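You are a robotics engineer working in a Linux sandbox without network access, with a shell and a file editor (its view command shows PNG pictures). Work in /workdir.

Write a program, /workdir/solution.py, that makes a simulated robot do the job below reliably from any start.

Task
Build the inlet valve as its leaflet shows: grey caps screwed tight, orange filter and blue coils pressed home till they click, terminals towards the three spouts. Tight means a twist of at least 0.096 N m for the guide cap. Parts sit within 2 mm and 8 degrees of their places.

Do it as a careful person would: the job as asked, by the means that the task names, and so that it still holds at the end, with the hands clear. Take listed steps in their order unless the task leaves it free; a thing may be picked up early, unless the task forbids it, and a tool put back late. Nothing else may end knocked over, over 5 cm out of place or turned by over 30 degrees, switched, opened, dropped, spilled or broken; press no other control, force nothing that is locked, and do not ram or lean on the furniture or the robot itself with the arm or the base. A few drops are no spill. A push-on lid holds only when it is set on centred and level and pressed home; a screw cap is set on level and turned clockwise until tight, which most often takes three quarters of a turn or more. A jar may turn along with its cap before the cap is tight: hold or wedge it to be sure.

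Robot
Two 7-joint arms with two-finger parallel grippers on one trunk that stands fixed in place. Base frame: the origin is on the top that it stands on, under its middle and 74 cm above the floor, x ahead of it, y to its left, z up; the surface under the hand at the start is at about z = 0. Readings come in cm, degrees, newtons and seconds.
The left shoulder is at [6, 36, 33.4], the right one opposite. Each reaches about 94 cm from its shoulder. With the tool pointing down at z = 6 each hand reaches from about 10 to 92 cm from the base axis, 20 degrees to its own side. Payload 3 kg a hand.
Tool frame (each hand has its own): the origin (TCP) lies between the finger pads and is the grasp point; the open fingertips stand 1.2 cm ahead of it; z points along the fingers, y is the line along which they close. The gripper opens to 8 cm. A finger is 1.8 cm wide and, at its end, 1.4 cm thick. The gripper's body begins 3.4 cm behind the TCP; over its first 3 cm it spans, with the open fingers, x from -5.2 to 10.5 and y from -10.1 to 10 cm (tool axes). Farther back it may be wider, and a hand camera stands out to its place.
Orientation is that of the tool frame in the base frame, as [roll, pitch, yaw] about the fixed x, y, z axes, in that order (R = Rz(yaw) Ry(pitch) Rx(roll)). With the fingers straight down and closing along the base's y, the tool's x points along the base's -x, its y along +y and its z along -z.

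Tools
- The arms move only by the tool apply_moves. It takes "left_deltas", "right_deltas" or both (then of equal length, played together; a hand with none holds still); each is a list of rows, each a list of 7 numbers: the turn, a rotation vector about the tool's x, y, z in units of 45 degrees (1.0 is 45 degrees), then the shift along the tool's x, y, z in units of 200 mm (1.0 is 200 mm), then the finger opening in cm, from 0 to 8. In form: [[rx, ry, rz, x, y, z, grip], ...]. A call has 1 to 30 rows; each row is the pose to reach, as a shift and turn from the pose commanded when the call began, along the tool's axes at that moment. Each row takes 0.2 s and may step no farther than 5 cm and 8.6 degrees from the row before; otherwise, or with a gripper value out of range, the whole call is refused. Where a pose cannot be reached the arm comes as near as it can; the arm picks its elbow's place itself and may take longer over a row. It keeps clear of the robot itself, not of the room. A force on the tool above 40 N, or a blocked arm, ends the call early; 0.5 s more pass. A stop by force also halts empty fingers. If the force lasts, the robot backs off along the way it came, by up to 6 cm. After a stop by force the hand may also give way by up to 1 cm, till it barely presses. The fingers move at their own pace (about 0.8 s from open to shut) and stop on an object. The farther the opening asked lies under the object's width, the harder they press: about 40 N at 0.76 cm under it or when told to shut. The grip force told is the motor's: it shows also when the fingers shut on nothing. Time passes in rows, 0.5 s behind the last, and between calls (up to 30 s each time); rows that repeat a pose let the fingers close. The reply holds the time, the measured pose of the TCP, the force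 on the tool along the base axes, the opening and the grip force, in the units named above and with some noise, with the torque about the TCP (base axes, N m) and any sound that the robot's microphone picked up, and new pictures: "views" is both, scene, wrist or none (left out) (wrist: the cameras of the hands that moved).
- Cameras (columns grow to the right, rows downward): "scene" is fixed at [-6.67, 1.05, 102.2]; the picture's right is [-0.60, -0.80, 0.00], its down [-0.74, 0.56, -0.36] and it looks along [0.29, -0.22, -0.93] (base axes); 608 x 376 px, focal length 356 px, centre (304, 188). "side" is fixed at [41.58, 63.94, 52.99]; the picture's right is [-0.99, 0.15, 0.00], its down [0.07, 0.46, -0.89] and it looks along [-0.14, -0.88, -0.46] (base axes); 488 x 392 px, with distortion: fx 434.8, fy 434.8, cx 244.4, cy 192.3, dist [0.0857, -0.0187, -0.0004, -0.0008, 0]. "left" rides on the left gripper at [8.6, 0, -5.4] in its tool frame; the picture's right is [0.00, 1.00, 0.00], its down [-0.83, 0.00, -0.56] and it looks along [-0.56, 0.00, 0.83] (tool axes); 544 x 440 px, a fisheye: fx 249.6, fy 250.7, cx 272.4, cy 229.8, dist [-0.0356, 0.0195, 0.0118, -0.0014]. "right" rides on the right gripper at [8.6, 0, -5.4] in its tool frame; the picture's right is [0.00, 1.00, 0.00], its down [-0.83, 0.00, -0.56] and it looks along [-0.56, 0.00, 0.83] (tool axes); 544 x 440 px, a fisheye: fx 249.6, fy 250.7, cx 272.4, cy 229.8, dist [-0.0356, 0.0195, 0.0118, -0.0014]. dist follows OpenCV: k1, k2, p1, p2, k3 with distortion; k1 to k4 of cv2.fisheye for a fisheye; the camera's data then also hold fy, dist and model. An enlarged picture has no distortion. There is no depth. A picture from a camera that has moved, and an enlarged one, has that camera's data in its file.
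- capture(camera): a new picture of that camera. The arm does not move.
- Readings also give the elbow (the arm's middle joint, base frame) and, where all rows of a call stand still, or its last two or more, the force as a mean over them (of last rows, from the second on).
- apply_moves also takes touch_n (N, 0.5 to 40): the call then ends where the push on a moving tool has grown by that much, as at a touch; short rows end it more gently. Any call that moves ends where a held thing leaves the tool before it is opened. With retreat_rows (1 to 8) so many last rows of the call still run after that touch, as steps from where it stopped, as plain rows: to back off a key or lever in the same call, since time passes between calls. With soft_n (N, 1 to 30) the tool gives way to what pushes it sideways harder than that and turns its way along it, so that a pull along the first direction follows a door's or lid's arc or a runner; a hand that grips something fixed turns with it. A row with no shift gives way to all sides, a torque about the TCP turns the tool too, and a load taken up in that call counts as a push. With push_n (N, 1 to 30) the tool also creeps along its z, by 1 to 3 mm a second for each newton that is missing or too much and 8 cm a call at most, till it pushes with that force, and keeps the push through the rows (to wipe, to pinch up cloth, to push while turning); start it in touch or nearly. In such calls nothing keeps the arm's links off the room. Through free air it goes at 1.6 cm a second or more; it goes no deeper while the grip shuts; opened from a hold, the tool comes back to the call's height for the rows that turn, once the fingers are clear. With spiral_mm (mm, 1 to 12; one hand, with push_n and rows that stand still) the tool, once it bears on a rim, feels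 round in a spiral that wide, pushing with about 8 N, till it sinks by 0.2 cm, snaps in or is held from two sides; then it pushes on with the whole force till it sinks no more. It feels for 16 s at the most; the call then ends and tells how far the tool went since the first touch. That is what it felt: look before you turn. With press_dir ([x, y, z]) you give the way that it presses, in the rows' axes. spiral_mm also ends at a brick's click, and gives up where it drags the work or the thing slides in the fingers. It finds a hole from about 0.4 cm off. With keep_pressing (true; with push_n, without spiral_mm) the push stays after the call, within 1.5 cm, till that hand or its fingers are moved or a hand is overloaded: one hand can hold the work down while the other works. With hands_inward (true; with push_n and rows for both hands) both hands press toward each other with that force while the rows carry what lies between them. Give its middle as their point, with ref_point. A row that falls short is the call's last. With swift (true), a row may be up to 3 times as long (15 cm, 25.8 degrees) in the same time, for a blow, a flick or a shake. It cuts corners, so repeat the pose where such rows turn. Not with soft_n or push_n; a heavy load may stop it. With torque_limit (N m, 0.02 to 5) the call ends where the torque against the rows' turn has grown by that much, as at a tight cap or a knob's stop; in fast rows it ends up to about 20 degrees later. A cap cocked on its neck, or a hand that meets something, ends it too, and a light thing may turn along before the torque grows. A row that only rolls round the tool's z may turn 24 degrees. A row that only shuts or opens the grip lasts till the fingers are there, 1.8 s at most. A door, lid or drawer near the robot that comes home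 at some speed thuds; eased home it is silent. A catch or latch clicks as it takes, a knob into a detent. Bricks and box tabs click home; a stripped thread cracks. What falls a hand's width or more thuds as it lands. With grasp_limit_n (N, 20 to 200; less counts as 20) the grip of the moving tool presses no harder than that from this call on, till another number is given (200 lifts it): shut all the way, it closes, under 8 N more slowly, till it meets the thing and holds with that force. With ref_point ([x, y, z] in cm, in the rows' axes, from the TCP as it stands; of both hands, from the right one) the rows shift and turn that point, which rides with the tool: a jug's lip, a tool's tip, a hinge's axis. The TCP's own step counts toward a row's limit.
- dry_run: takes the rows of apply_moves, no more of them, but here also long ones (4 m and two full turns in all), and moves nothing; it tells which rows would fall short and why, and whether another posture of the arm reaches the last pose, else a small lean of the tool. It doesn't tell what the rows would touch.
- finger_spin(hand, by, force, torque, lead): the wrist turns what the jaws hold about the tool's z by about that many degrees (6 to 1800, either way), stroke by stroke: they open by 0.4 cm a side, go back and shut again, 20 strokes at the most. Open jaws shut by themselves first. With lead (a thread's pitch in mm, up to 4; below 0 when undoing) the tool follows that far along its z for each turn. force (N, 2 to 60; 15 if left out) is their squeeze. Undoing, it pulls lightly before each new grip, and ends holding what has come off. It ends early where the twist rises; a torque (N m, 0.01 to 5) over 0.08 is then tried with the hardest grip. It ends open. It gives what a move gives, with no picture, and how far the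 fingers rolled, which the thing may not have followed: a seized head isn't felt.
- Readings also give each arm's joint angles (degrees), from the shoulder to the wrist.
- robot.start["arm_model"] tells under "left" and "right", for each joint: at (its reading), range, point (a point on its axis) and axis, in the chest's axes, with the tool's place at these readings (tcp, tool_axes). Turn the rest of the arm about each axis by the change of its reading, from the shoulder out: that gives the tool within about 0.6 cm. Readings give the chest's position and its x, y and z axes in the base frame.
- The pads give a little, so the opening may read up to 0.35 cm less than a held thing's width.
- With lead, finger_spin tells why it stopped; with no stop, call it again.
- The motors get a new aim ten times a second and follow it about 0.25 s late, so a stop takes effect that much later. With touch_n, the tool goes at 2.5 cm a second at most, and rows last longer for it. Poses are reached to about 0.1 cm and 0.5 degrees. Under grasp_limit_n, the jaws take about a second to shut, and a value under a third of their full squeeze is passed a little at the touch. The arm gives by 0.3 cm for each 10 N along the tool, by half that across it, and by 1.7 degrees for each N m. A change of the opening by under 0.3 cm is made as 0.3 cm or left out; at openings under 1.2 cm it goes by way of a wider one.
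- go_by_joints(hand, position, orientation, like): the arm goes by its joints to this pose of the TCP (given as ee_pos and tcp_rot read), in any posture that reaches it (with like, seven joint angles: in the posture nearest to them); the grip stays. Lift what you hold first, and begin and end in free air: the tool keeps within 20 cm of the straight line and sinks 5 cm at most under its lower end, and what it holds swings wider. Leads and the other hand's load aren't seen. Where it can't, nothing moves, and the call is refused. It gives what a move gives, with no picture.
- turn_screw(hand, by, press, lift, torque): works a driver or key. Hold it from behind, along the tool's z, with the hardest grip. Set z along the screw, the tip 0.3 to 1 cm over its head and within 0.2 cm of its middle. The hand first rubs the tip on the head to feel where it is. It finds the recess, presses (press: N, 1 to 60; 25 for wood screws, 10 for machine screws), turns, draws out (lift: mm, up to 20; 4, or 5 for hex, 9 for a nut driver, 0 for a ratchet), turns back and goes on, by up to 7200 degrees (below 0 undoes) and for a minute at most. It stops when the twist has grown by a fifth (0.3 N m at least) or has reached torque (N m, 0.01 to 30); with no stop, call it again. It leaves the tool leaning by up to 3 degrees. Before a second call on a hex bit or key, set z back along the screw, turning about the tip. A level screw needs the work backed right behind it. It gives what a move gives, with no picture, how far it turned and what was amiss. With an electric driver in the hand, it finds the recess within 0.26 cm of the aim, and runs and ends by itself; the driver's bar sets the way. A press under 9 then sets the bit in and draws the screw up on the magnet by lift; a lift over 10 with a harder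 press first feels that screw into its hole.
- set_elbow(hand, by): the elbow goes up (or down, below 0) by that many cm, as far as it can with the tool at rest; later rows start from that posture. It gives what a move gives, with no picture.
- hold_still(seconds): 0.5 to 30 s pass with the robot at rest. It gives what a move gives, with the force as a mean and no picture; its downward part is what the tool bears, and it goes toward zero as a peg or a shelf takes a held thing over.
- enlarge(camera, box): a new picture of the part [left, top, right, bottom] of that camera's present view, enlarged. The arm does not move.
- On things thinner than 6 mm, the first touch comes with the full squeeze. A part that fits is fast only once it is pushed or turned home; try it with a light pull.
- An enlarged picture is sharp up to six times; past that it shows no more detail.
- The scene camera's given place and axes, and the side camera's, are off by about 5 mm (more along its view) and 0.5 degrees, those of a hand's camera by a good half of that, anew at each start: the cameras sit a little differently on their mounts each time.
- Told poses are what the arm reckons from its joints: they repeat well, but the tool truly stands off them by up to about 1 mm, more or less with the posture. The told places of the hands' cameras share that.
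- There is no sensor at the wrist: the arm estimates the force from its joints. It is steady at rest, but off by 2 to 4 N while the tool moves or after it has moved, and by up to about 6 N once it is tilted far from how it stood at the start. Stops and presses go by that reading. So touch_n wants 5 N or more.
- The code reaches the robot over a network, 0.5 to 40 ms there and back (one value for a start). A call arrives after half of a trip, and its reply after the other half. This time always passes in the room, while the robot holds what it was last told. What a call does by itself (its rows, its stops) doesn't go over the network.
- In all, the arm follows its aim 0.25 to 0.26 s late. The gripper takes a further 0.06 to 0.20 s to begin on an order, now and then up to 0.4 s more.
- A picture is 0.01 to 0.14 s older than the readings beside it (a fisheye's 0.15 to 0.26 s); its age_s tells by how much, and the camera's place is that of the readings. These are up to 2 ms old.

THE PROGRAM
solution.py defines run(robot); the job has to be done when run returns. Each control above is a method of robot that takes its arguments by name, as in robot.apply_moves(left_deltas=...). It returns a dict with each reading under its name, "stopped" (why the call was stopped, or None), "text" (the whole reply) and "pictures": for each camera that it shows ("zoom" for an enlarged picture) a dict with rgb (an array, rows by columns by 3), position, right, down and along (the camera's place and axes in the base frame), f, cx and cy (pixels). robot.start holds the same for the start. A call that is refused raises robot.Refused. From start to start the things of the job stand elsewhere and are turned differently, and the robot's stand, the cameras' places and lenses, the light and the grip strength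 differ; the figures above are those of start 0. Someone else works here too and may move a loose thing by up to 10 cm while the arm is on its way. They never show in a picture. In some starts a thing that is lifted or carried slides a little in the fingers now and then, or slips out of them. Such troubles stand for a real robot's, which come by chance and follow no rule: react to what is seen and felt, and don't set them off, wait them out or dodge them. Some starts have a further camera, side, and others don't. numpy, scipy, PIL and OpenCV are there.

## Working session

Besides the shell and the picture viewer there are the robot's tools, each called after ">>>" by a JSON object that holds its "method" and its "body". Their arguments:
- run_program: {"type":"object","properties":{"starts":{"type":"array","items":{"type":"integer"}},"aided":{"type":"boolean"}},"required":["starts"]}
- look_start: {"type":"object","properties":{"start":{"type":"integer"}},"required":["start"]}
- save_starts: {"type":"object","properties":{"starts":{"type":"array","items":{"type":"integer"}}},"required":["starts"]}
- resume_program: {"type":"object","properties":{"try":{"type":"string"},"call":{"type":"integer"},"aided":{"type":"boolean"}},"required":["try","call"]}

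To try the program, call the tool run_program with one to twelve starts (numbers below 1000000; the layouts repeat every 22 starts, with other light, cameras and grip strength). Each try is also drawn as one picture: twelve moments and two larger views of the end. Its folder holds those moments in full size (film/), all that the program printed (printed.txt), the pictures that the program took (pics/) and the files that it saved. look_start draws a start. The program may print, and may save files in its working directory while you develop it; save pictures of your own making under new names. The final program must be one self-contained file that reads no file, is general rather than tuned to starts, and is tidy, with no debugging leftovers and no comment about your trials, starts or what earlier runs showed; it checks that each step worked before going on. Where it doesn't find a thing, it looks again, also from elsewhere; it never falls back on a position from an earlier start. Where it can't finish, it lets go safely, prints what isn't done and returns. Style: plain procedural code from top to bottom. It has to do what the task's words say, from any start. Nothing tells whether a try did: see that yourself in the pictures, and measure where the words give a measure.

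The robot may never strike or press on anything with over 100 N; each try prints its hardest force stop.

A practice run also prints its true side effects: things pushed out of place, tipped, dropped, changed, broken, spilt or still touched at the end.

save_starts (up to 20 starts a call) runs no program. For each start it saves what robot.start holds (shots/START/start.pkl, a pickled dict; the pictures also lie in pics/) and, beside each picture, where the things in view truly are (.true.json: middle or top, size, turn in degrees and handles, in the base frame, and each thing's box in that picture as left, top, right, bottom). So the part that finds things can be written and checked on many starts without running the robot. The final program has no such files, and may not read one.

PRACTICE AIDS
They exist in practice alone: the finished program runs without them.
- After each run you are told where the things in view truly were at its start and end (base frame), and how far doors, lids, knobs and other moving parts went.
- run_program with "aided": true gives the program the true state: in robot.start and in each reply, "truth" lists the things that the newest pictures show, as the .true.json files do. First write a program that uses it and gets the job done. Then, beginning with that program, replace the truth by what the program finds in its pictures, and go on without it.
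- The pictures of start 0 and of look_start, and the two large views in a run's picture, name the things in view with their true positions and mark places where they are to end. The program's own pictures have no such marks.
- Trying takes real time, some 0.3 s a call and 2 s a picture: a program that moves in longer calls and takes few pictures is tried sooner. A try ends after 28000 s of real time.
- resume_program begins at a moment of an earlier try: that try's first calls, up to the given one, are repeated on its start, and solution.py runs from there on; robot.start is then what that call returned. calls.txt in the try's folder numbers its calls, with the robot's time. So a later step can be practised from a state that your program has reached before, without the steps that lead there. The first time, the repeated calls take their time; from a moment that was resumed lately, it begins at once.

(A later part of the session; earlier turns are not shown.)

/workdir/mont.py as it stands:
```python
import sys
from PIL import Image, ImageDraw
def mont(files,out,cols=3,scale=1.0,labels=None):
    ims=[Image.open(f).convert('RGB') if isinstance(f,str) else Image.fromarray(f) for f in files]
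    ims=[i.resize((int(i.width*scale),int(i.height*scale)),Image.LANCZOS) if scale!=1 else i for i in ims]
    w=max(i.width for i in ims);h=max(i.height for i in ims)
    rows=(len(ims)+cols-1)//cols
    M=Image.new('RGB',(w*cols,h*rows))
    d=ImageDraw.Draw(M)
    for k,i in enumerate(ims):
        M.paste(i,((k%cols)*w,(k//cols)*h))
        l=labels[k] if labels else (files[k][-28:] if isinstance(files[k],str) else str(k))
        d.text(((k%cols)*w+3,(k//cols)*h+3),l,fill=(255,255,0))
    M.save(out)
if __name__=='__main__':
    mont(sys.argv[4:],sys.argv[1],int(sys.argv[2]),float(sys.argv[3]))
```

View /workdir/v/a.png

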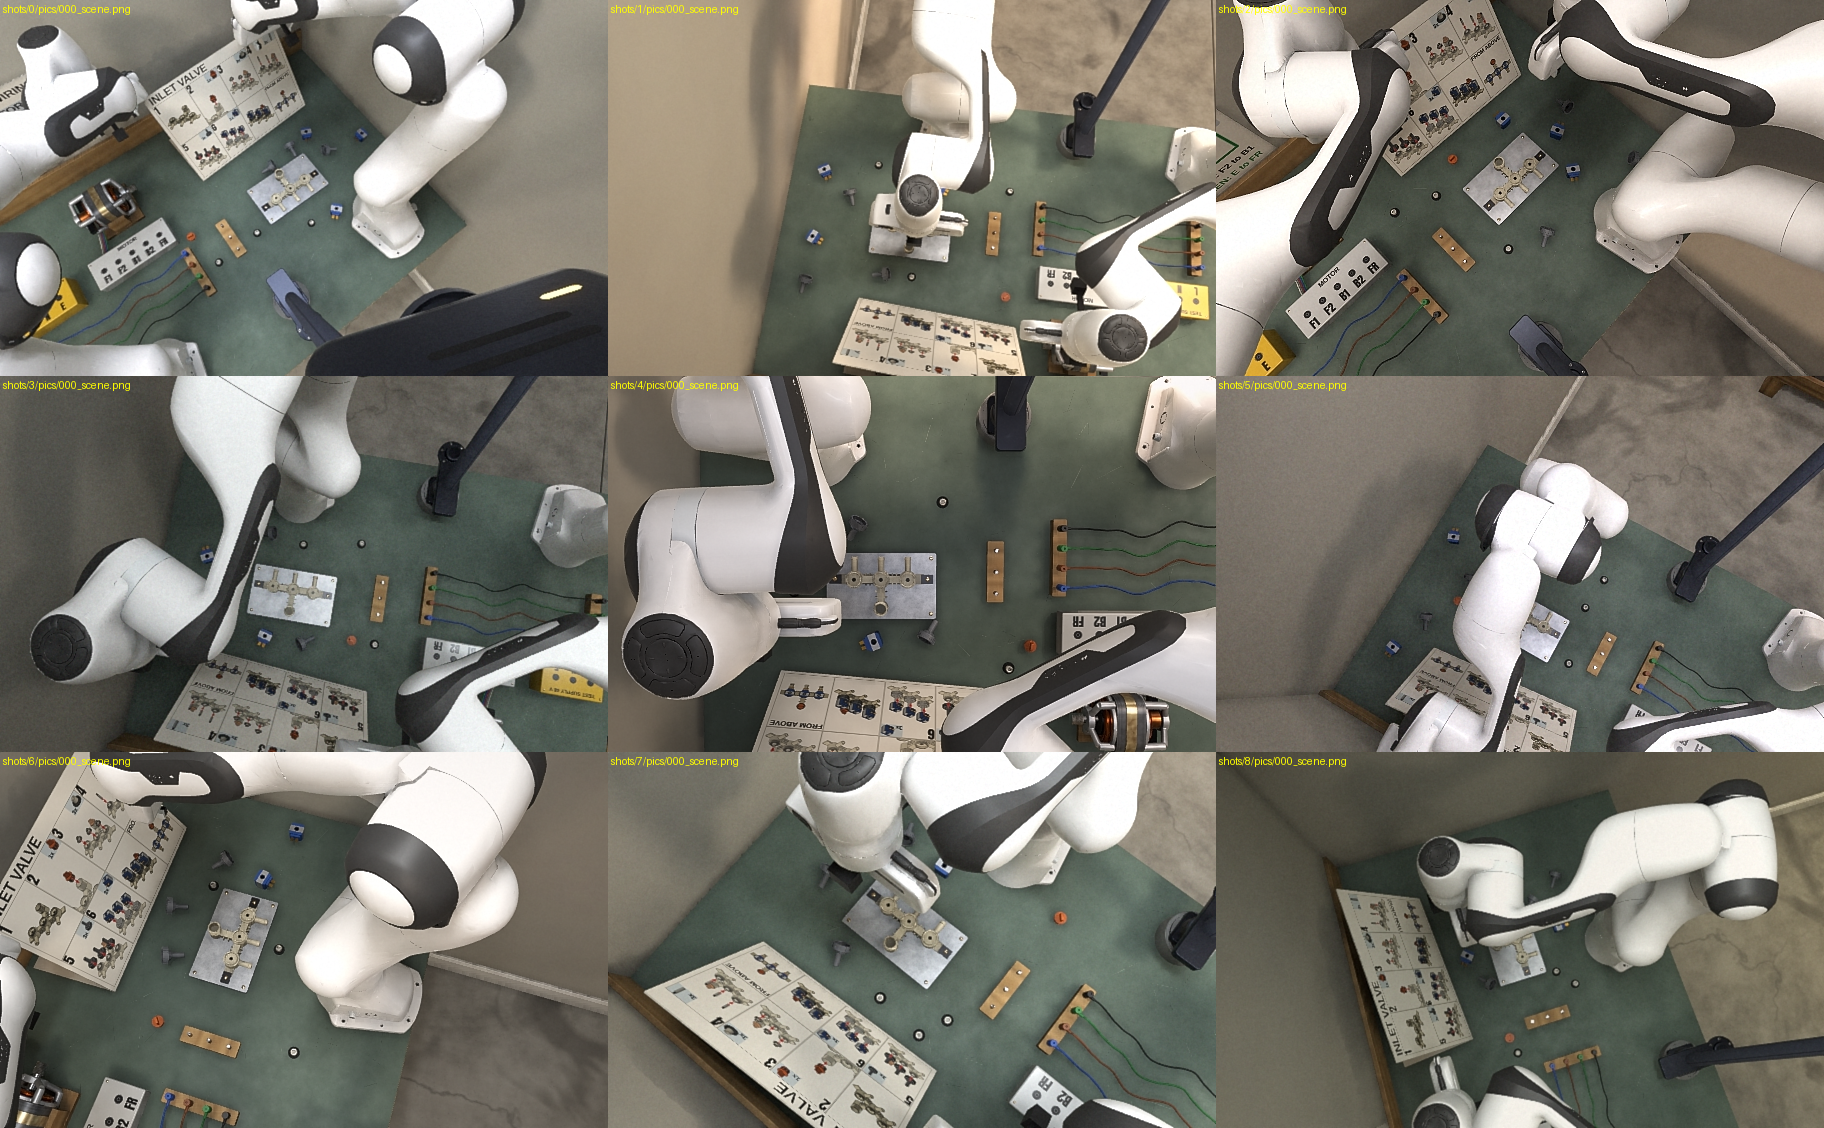

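```bash
cd /workdir; cat > solution.py <<'E'
import numpy as np
def run(robot):
    for cam,box in [('scene',[140,25,310,185]),('scene',[240,140,340,230]),('side',[200,180,300,265]),('side',[240,255,340,345]),('side',[180,155,250,245]),('side',[280,185,330,240]),
                    ('right',[210,70,390,210]),('right',[370,70,544,210]),('right',[210,160,390,340]),('right',[330,160,544,330]),('left',[0,40,220,340])]:
        r=robot.enlarge(camera=cam,box=box)
        p=r['pictures']['zoom']
        print(cam,box,{k:(v if k!='rgb' else v.shape) for k,v in p.items()})
    print(r['text'])
    print(r.keys())
    print(robot.start.get('truth'))
    print([a for a in dir(robot) if not a.startswith('__')])
E
```

```text
(no output)
```

>>> {"method": "run_program", "body": {"starts": [0], "aided": true}}

```text
start 0: the program ran to its end; ended at 0 s after 11 calls; force stops 0; side effects: none; picture: runs/003_start0/film.png
truly, at the start (base frame, cm): valve diaphragm middle [20.8, 10.5, 0.7], turned 129.0 degrees; valve plunger middle [20.3, 4.0, 1.9], turned 90.0 degrees; valve diaphragm middle [14.2, -17.5, 0.7], turned -150.0 degrees; valve plunger middle [24.5, 4.0, 1.9], turned 90.0 degrees; valve diaphragm middle [21.3, -3.0, 0.7], turned -49.0 degrees; valve plunger middle [28.7, 4.0, 1.9], turned 90.0 degrees; guide cap middle [36.0, -17.1, 1.3], turned 77.0 degrees; valve coil middle [38.2, -33.8, 1.4], turned -114.0 degrees; guide cap middle [29.8, -36.8, 1.3], turned -108.0 degrees; valve coil middle [12.3, -25.2, 1.4], turned -136.0 degrees; guide cap middle [36.9, -27.1, 1.3], turned 175.0 degrees; valve coil middle [27.6, -47.3, 1.4], turned -175.0 degrees; inlet filter middle [31.6, 13.0, 1.4], turned -97.0 degrees; valve leaflet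 middle [56.2, -19.1, 13.3], turned -85.0 degrees; blue plug middle [27.4, 16.8, 3.1], turned 90.0 degrees; brown plug middle [23.6, 16.8, 3.1], turned 90.0 degrees
truly, at the end (base frame, cm): valve diaphragm middle [20.8, 10.5, 0.7], turned 129.0 degrees; valve plunger middle [20.3, 4.0, 1.9], turned 90.0 degrees; valve diaphragm middle [14.2, -17.5, 0.7], turned -150.0 degrees; valve plunger middle [24.5, 4.0, 1.9], turned 90.0 degrees; valve diaphragm middle [21.3, -3.0, 0.7], turned -49.0 degrees; valve plunger middle [28.7, 4.0, 1.9], turned 90.0 degrees; guide cap middle [36.0, -17.1, 1.3], turned 77.0 degrees; valve coil middle [38.2, -33.8, 1.4], turned -114.0 degrees; guide cap middle [29.8, -36.8, 1.3], turned -108.0 degrees; valve coil middle [12.3, -25.2, 1.4], turned -136.0 degrees; guide cap middle [36.9, -27.1, 1.3], turned 175.0 degrees; valve coil middle [27.6, -47.3, 1.4], turned -175.0 degrees; inlet filter middle [31.6, 13.0, 1.4], turned -97.0 degrees; valve leaflet middle [56.2, -19.1, 13.3], turned -85.0 degrees; blue plug middle [27.4, 16.8, 3.1], turned 90.0 degrees; brown plug middle [23.6, 16.8, 3.1], turned 90.0 degrees
array([ 0.    ,  1.    , -0.0012]), 'down': array([8.262e-01, 6.000e-04, 5.635e-01]), 'along': array([ 0.5635, -0.001 , -0.8262]), 'f': 126.8, 'cx': 271.8, 'cy': 271.8, 'age_s': 0.179, 'rgb': (544, 544, 3)}
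0.51 times; it has an f, cx and cy of its own
dict_keys(['stopped', 'text', '0.51 times; it has an f, cx and cy of its own', 'truth', 'pictures'])
[{'name': 'valve diaphragm', 'centre': [20.8, 10.5, 0.7], 'size': [2.4, 2.4, 1.3], 'yaw': 129.0, 'tilt': 0, 'foot_top_z': [0.0, 1.3]}, {'name': 'valve plunger', 'centre': [20.3, 4.0, 1.9], 'size': [0.7, 0.7, 3.2], 'yaw': 90.0, 'tilt': 0, 'foot_top_z': [0.3, 3.5]}, {'name': 'valve diaphragm', 'centre': [14.2, -17.5, 0.7], 'size': [2.4, 2.4, 1.3], 'yaw': -150.0, 'tilt': 0, 'foot_top_z': [0.0, 1.3]}, {'name': 'valve plunger', 'centre': [24.5, 4.0, 1.9], 'size': [0.7, 0.7, 3.2], 'yaw': 90.0, 'tilt': 0, 'foot_top_z': [0.3, 3.5]}, {'name': 'valve diaphragm', 'centre': [21.3, -3.0, 0.7], 'size': [2.4, 2.4, 1.3], 'yaw': -49.0, 'tilt': 0, 'foot_top_z': [0.0, 1.3]}, {'name': 'valve plunger', 'centre': [28.7, 4.0, 1.9], 'size': [0.7, 0.7, 3.2], 'yaw': 90.0, 'tilt': 0, 'foot_top_z': [0.3, 3.5]}, {'name': 'guide cap', 'centre': [36.0, -17.1, 1.3], 'size': [3.7, 3.7, 4.7], 'yaw': 77.0, 'tilt': 111, 'foot_top_z': [-1.3, 4.0]}, {'name': 'valve coil', 'centre': [38.2, -33.8, 1.4], 'size': [3.2, 4.2, 2.8], 'yaw': -114.0, 'tilt': 0, 'foot_top_z': [0.0, 2.8]}, {'name': 'guide cap', 'centre': [29.8, -36.8, 1.3], 'size': [3.7, 3.7, 4.7], 'yaw': -108.0, 'tilt': 111, 'foot_top_z': [-1.2, 3.9]}, {'name': 'valve coil', 'centre': [12.3, -25.2, 1.4], 'size': [3.2, 4.2, 2.8], 'yaw': -136.0, 'tilt': 0, 'foot_top_z': [0.0, 2.8]}, {'name': 'guide cap', 'centre': [36.9, -27.1, 1.3], 'size': [3.7, 3.7, 4.7], 'yaw': 175.0, 'tilt': 111, 'foot_top_z': [-1.2, 3.9]}, {'name': 'valve coil', 'centre': [27.6, -47.3, 1.4], 'size': [3.2, 4.2, 2.8], 'yaw': -175.0, 'tilt': 0, 'foot_top_z': [0.0, 2.8]}, {'name': 'inlet filter', 'centre': [31.6, 13.0, 1.4], 'size': [2.4, 2.4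, 2.8], 'yaw': -97.0, 'tilt': 0, 'foot_top_z': [0.0, 2.8]}, {'name': 'valve leaflet', 'centre': [56.2, -19.1, 13.3], 'size': [42.0, 19.3, 26.5], 'yaw': -85.0, 'tilt': 0, 'foot_top_z': [0.0, 26.5]}, {'name': 'blue plug', 'centre': [27.4, 16.8, 3.1], 'size': [2.2, 1.3, 4.9], 'yaw': 90.0, 'tilt': 0, 'foot_top_z': [0.6, 5.5]}, {'name': 'brown plug', 'centre': [23.6, 16.8, 3.1], 'size': [2.2, 1.3, 4.9], 'yaw': 90.0, 'tilt': 0, 'foot_top_z': [0.6, 5.5]}]
['Refused', '_answer', '_n', 'start']
```

```bash
cd /workdir; ls runs/003_start0 runs/003_start0/pics; cat runs/003_start0/calls.txt; cut -c1-400 runs/003_start0/printed.txt | head -12; python3 mont.py v/a.png 3 1 $(ls runs/003_start0/pics/*zoom*.png | head -6);  python3 mont.py v/b.png 3 1 $(ls runs/003_start0/pics/*zoom*.png | tail -5)
```

```text
runs/003_start0:
calls.txt
film
film.png
pics
printed.txt
solution.py

runs/003_start0/pics:
000_left.json
000_left.png
000_right.json
000_right.png
000_scene.json
000_scene.png
000_side.json
000_side.png
001_zoom.json
001_zoom.png
002_zoom.json
002_zoom.png
003_zoom.json
003_zoom.png
004_zoom.json
004_zoom.png
005_zoom.json
005_zoom.png
006_zoom.json
006_zoom.png
007_zoom.json
007_zoom.png
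008_zoom.json
008_zoom.png
009_zoom.json
009_zoom.png
010_zoom.json
010_zoom.png
011_zoom.json
011_zoom.png
1 0.1 s enlarge
2 0.1 s enlarge
3 0.2 s enlarge
4 0.2 s enlarge
5 0.2 s enlarge
6 0.2 s enlarge
7 0.3 s enlarge
8 0.3 s enlarge
9 0.3 s enlarge
10 0.4 s enlarge
11 0.4 s enlarge
scene [140, 25, 310, 185] {'position': array([ -6.67,   1.05, 102.2 ]), 'right': array([-0.6029, -0.7978,  0.    ]), 'down': array([-0.7442,  0.5623, -0.3606]), 'along': array([ 0.2877, -0.2174, -0.9327]), 'f': 836.5, 'cx': 489.6, 'cy': 383.0, 'age_s': 0.034, 'rgb': (376, 608, 3)}
scene [240, 140, 340, 230] {'position': array([ -6.67,   1.05, 102.2 ]), 'right': array([-0.6029, -0.7978,  0.    ]), 'down': array([-0.7442,  0.5623, -0.3606]), 'along': array([ 0.2877, -0.2174, -0.9327]), 'f': 1487.2, 'cx': 362.5, 'cy': 200.5, 'age_s': 0.018, 'rgb': (376, 608, 3)}
side [200, 180, 300, 265] {'position': array([41.58, 63.94, 52.99]), 'right': array([-0.988 ,  0.1541,  0.    ]), 'down': array([ 0.0712,  0.4563, -0.887 ]), 'along': array([-0.1367, -0.8764, -0.4618]), 'f': 2009.0, 'cx': 218.0, 'cy': 56.6, 'age_s': 0.025, 'rgb': (392, 488, 3)}
side [240, 255, 340, 345] {'position': array([41.58, 63.94, 52.99]), 'right': array([-0.988 ,  0.1541,  0.    ]), 'down': array([ 0.0712,  0.4563, -0.887 ]), 'along': array([-0.1367, -0.8764, -0.4618]), 'f': 1915.4, 'cx': 44.1, 'cy': -274.8, 'age_s': 0.021, 'rgb': (392, 488, 3)}
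side [180, 155, 250, 245] {'position': array([41.58, 63.94, 52.99]), 'right': array([-0.988 ,  0.1541,  0.    ]), 'down': array([ 0.0712,  0.4563, -0.887 ]), 'along': array([-0.1367, -0.8764, -0.4618]), 'f': 1894.6, 'cx': 371.6, 'cy': 162.3, 'age_s': 0.018, 'rgb': (392, 488, 3)}
side [280, 185, 330, 240] {'position': array([41.58, 63.94, 52.99]), 'right': array([-0.988 ,  0.1541,  0.    ]), 'down': array([ 0.0712,  0.4563, -0.887 ]), 'along': array([-0.1367, -0.8764, -0.4618]), 'f': 3098.0, 'cx': -186.9, 'cy': 52.0, 'age_s': 0.015, 'rgb': (392, 488, 3)}
right [210, 70, 390, 210] {'position': array([ 46.83, -34.99,  34.17]), 'right': array([-9.e-04,  1.e+00, -0.e+00]), 'down': array([8.263e-01, 6.000e-04, 5.631e-01]), 'along': array([ 5.631e-01,  5.000e-04, -8.263e-01]), 'f': 592.8, 'cx': 179.4, 'cy': 542.0, 'age_s': 0.169, 'rgb': (544, 544, 3)}
right [370, 70, 544, 210] {'position': array([ 46.83, -34.99,  34.17]), 'right': array([-8.e-04,  1.e+00,  1.e-04]), 'down': array([8.263e-01, 6.000e-04, 5.631e-01]), 'along': array([ 5.631e-01,  5.000e-04, -8.263e-01]), 'f': 264.0, 'cx': -22.3, 'cy': 565.9, 'age_s': 0.176, 'rgb': (544, 544, 3)}
right [210, 160, 390, 340] {'position': array([ 46.83, -34.98,  34.17]), 'right': array([-8.e-04,  1.e+00,  1.e-04]), 'down': array([8.263e-01, 6.000e-04, 5.631e-01]), 'along': array([ 5.631e-01,  5.000e-04, -8.264e-01]), 'f': 652.4, 'cx': 180.1, 'cy': 204.4, 'age_s': 0.172, 'rgb': (544, 544, 3)}
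right [330, 160, 544, 330] {'position': array([ 46.83, -34.98,  34.17]), 'right': array([-8.e-04,  1.e+00,  1.e-04]), 'down': array([8.263e-01, 5.000e-04, 5.631e-01]), 'along': array([ 5.631e-01,  5.000e-04, -8.264e-01]), 'f': 205.1, 'cx': 104.0, 'cy': 104.0, 'age_s': 0.179, 'rgb': (544, 544, 3)}
left [0, 40, 220, 340] {'position': array([50.03, 10.27, 31.49]), 'right': array([ 0.    ,  1.    , -0.0012]), 'down': array([8.262e-01, 6.000e-04, 5.635e-01]), 'along': array([ 0.5635, -0.001 , -0.8262]), 'f': 126.8, 'cx': 271.8, 'cy': 271.8, 'age_s': 0.179, 'rgb': (544, 544, 3)}
0.51 times; it has an f, cx and cy of its own
```

View /workdir/v/a.png

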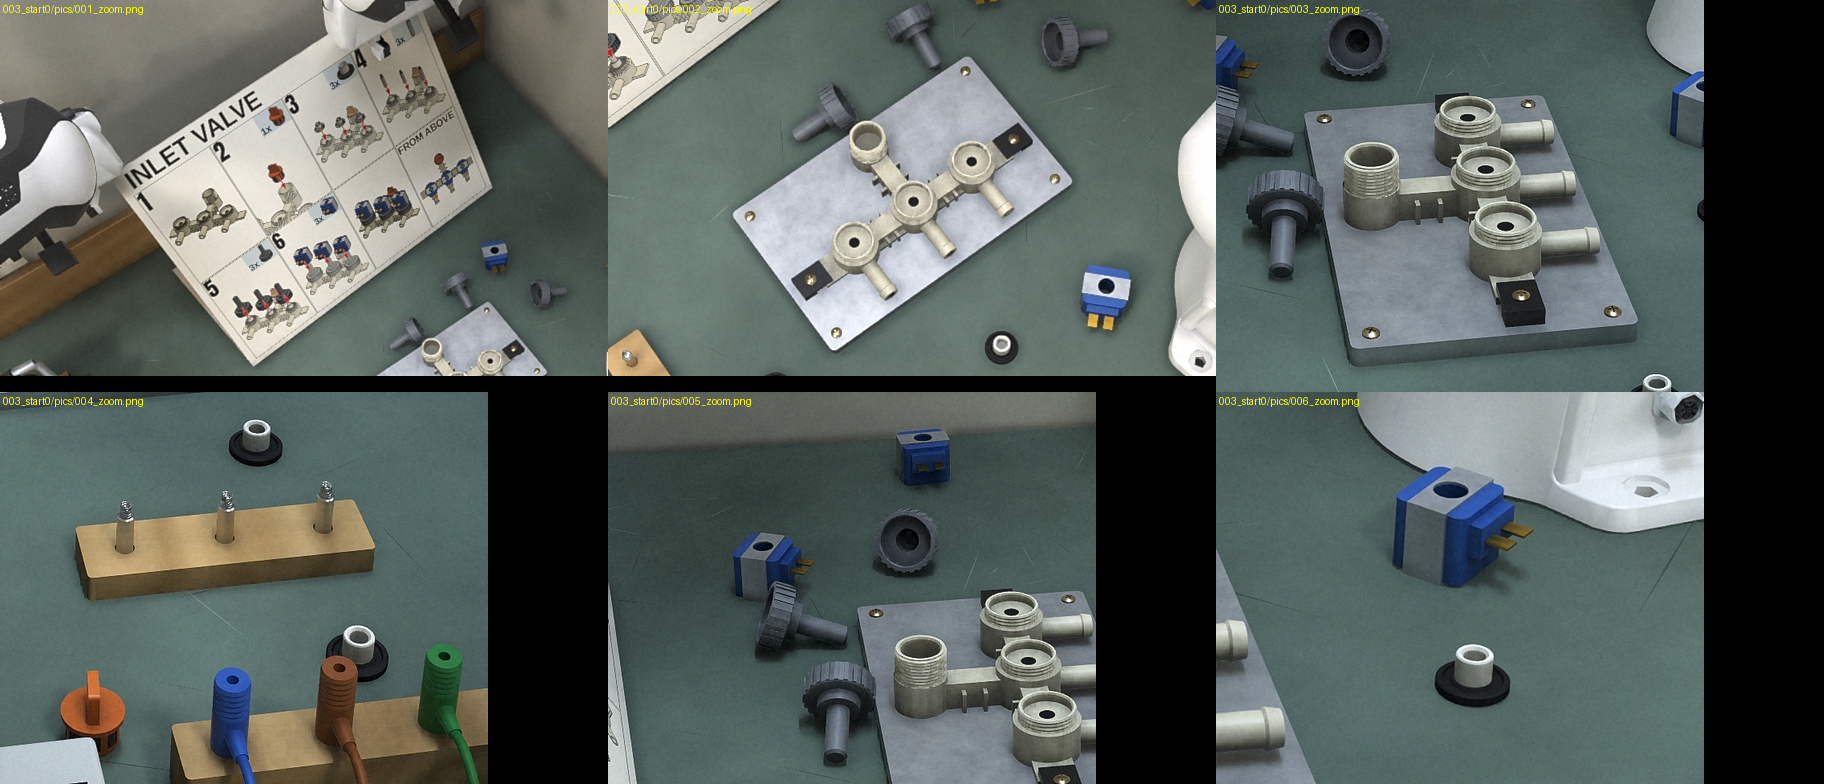

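View /workdir/v/b.png

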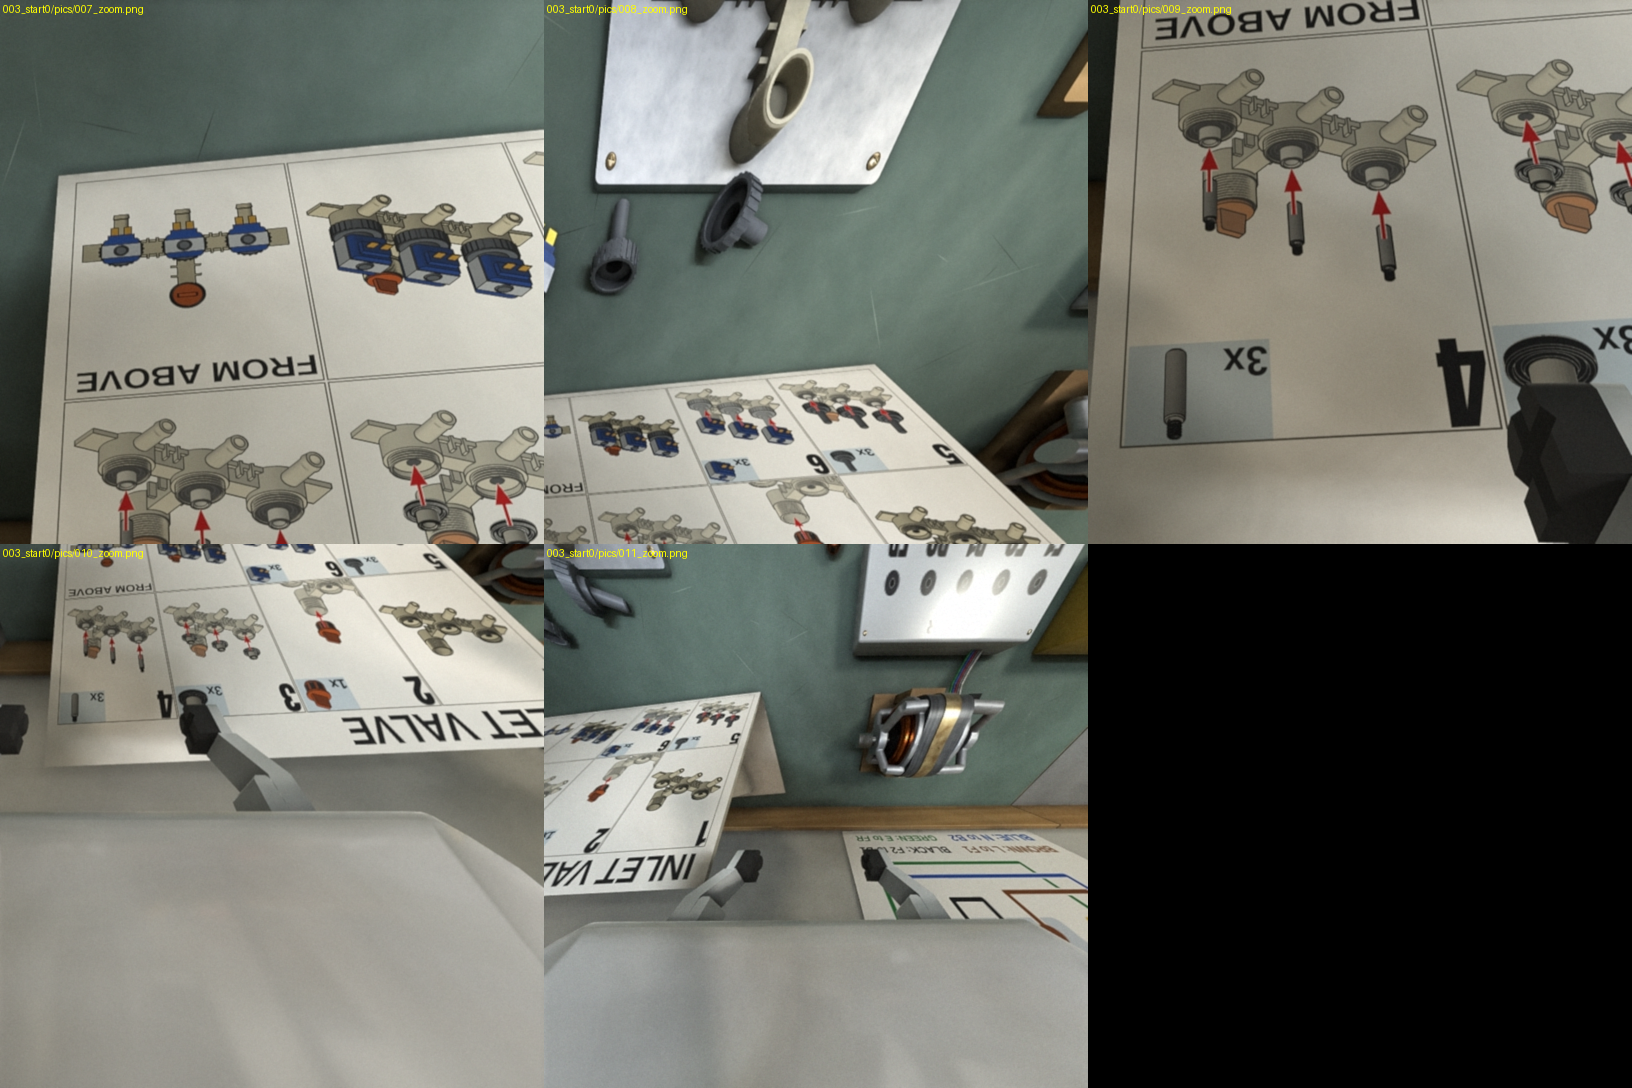

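```bash
cd /workdir; python3 mont.py v/a.png 3 1 shots/{9,10,11,12,13,14,15,16,17}/pics/000_scene.png;  python3 mont.py v/b.png 4 0.95 shots/{1,2,3,5,8,10,11,17}/pics/000_side.png
```

```text
(no output)
```

View /workdir/v/a.png

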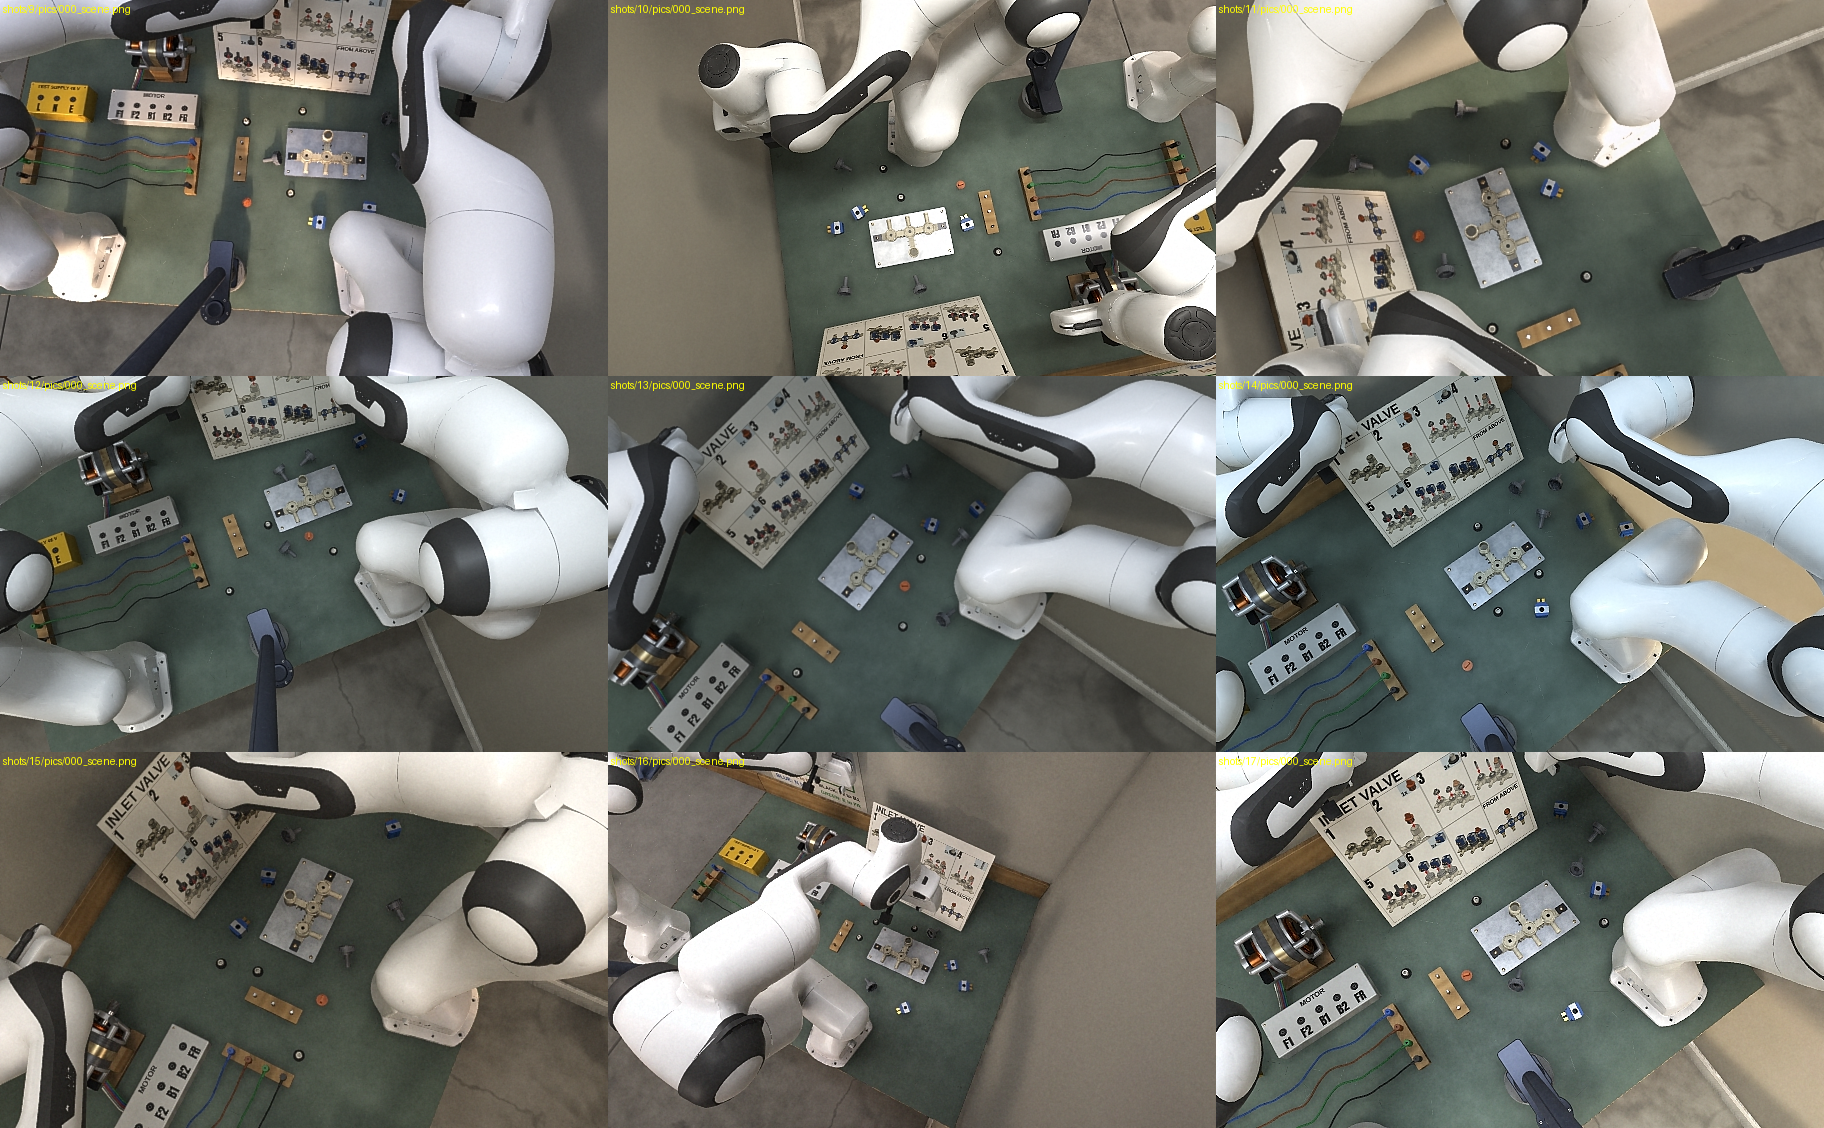

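View /workdir/v/b.png

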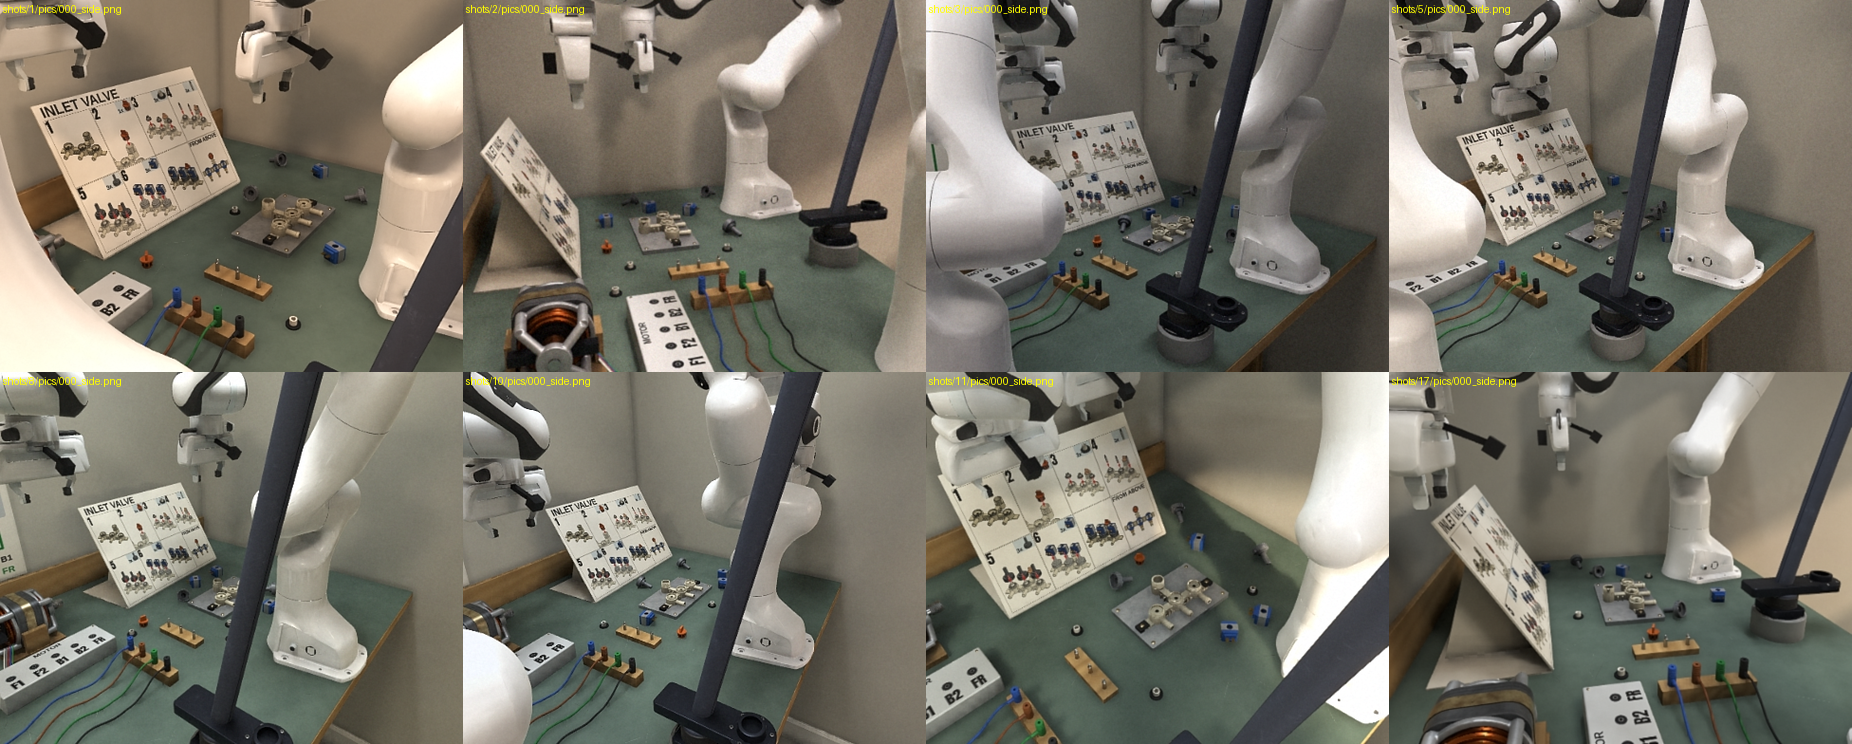

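```bash
cd /workdir; cat > tools.py <<'E'
import json,pickle,glob,os
import numpy as np, cv2
from PIL import Image
from mont import mont
def load(png):
    d=json.load(open(png[:-4]+'.json'))
    for k in ('position','right','down','along','dist'):
        if k in d: d[k]=np.array(d[k],float)
    d['rgb']=np.array(Image.open(png).convert('RGB'))
    return d
def proj(c,P):
    P=np.asarray(P,float)-c['position']
    x,y,z=P@c['right'],P@c['down'],P@c['along']
    m=c.get('model')
    if m=='fisheye':
        r=np.hypot(x,y)+1e-12; t=np.arctan2(r,z); k=c['dist']
        td=t*(1+k[0]*t**2+k[1]*t**4+k[2]*t**6+k[3]*t**8)
        u,v=x/r*td,y/r*td
    else:
        u,v=x/z,y/z
        if m=='radial':
            k=c['dist'];r2=u*u+v*v;g=1+k[0]*r2+k[1]*r2**2+k[4]*r2**3
            u,v=u*g+2*k[2]*u*v+k[3]*(r2+2*u*u),v*g+k[2]*(r2+2*v*v)+2*k[3]*u*v
    return np.stack([c['cx']+c['f']*u,c['cy']+c.get('fy',c['f'])*v],-1)
def ortho(c,x0,x1,y0,y1,s,z=0):
    xs=x1-np.arange(int((x1-x0)*s))/s; ys=y1-np.arange(int((y1-y0)*s))/s
    X,Y=np.meshgrid(xs,ys,indexing='ij')
    uv=proj(c,np.stack([X,Y,X*0+z],-1)).astype(np.float32)
    return cv2.remap(c['rgb'],uv[...,0],uv[...,1],cv2.INTER_CUBIC)
def truth(s): return json.load(open(f'/workdir/shots/{s}/pics/000_scene.true.json'))['things']
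E
python3 - <<'E'
from tools import *
ims=[];L=[]
for s in range(22):
    c=load(f'shots/{s}/pics/000_scene.png')
    S=4
    o=ortho(c,-10,75,-90,25,S,0.5)
    for x in range(0,80,10): cv2.line(o,(0,(75-x)*S),(8,(75-x)*S),(255,255,0))
    for y in range(-90,30,10): cv2.line(o,((25-y)*S,0),((25-y)*S,8 if y else 20),(255,255,0))
    cv2.circle(o,((25+36)*S,(75-6)*S),int(7*S),(255,0,0),1)
    for t in truth(s):
        col={'cap':(255,0,255),'coil':(0,255,255),'diaphragm':(255,255,0),'filter':(255,128,0)}.get(t['name'].split()[-1])
        if col: cv2.circle(o,(int((25-t['centre'][1])*S),int((75-t['centre'][0])*S)),11,col,1)
    ims.append(o);L.append(str(s))
mont(ims[:12],'v/a.png',4,1,L[:12]);mont(ims[12:],'v/b.png',4,1,L[12:])
E
```

```text
(no output)
```

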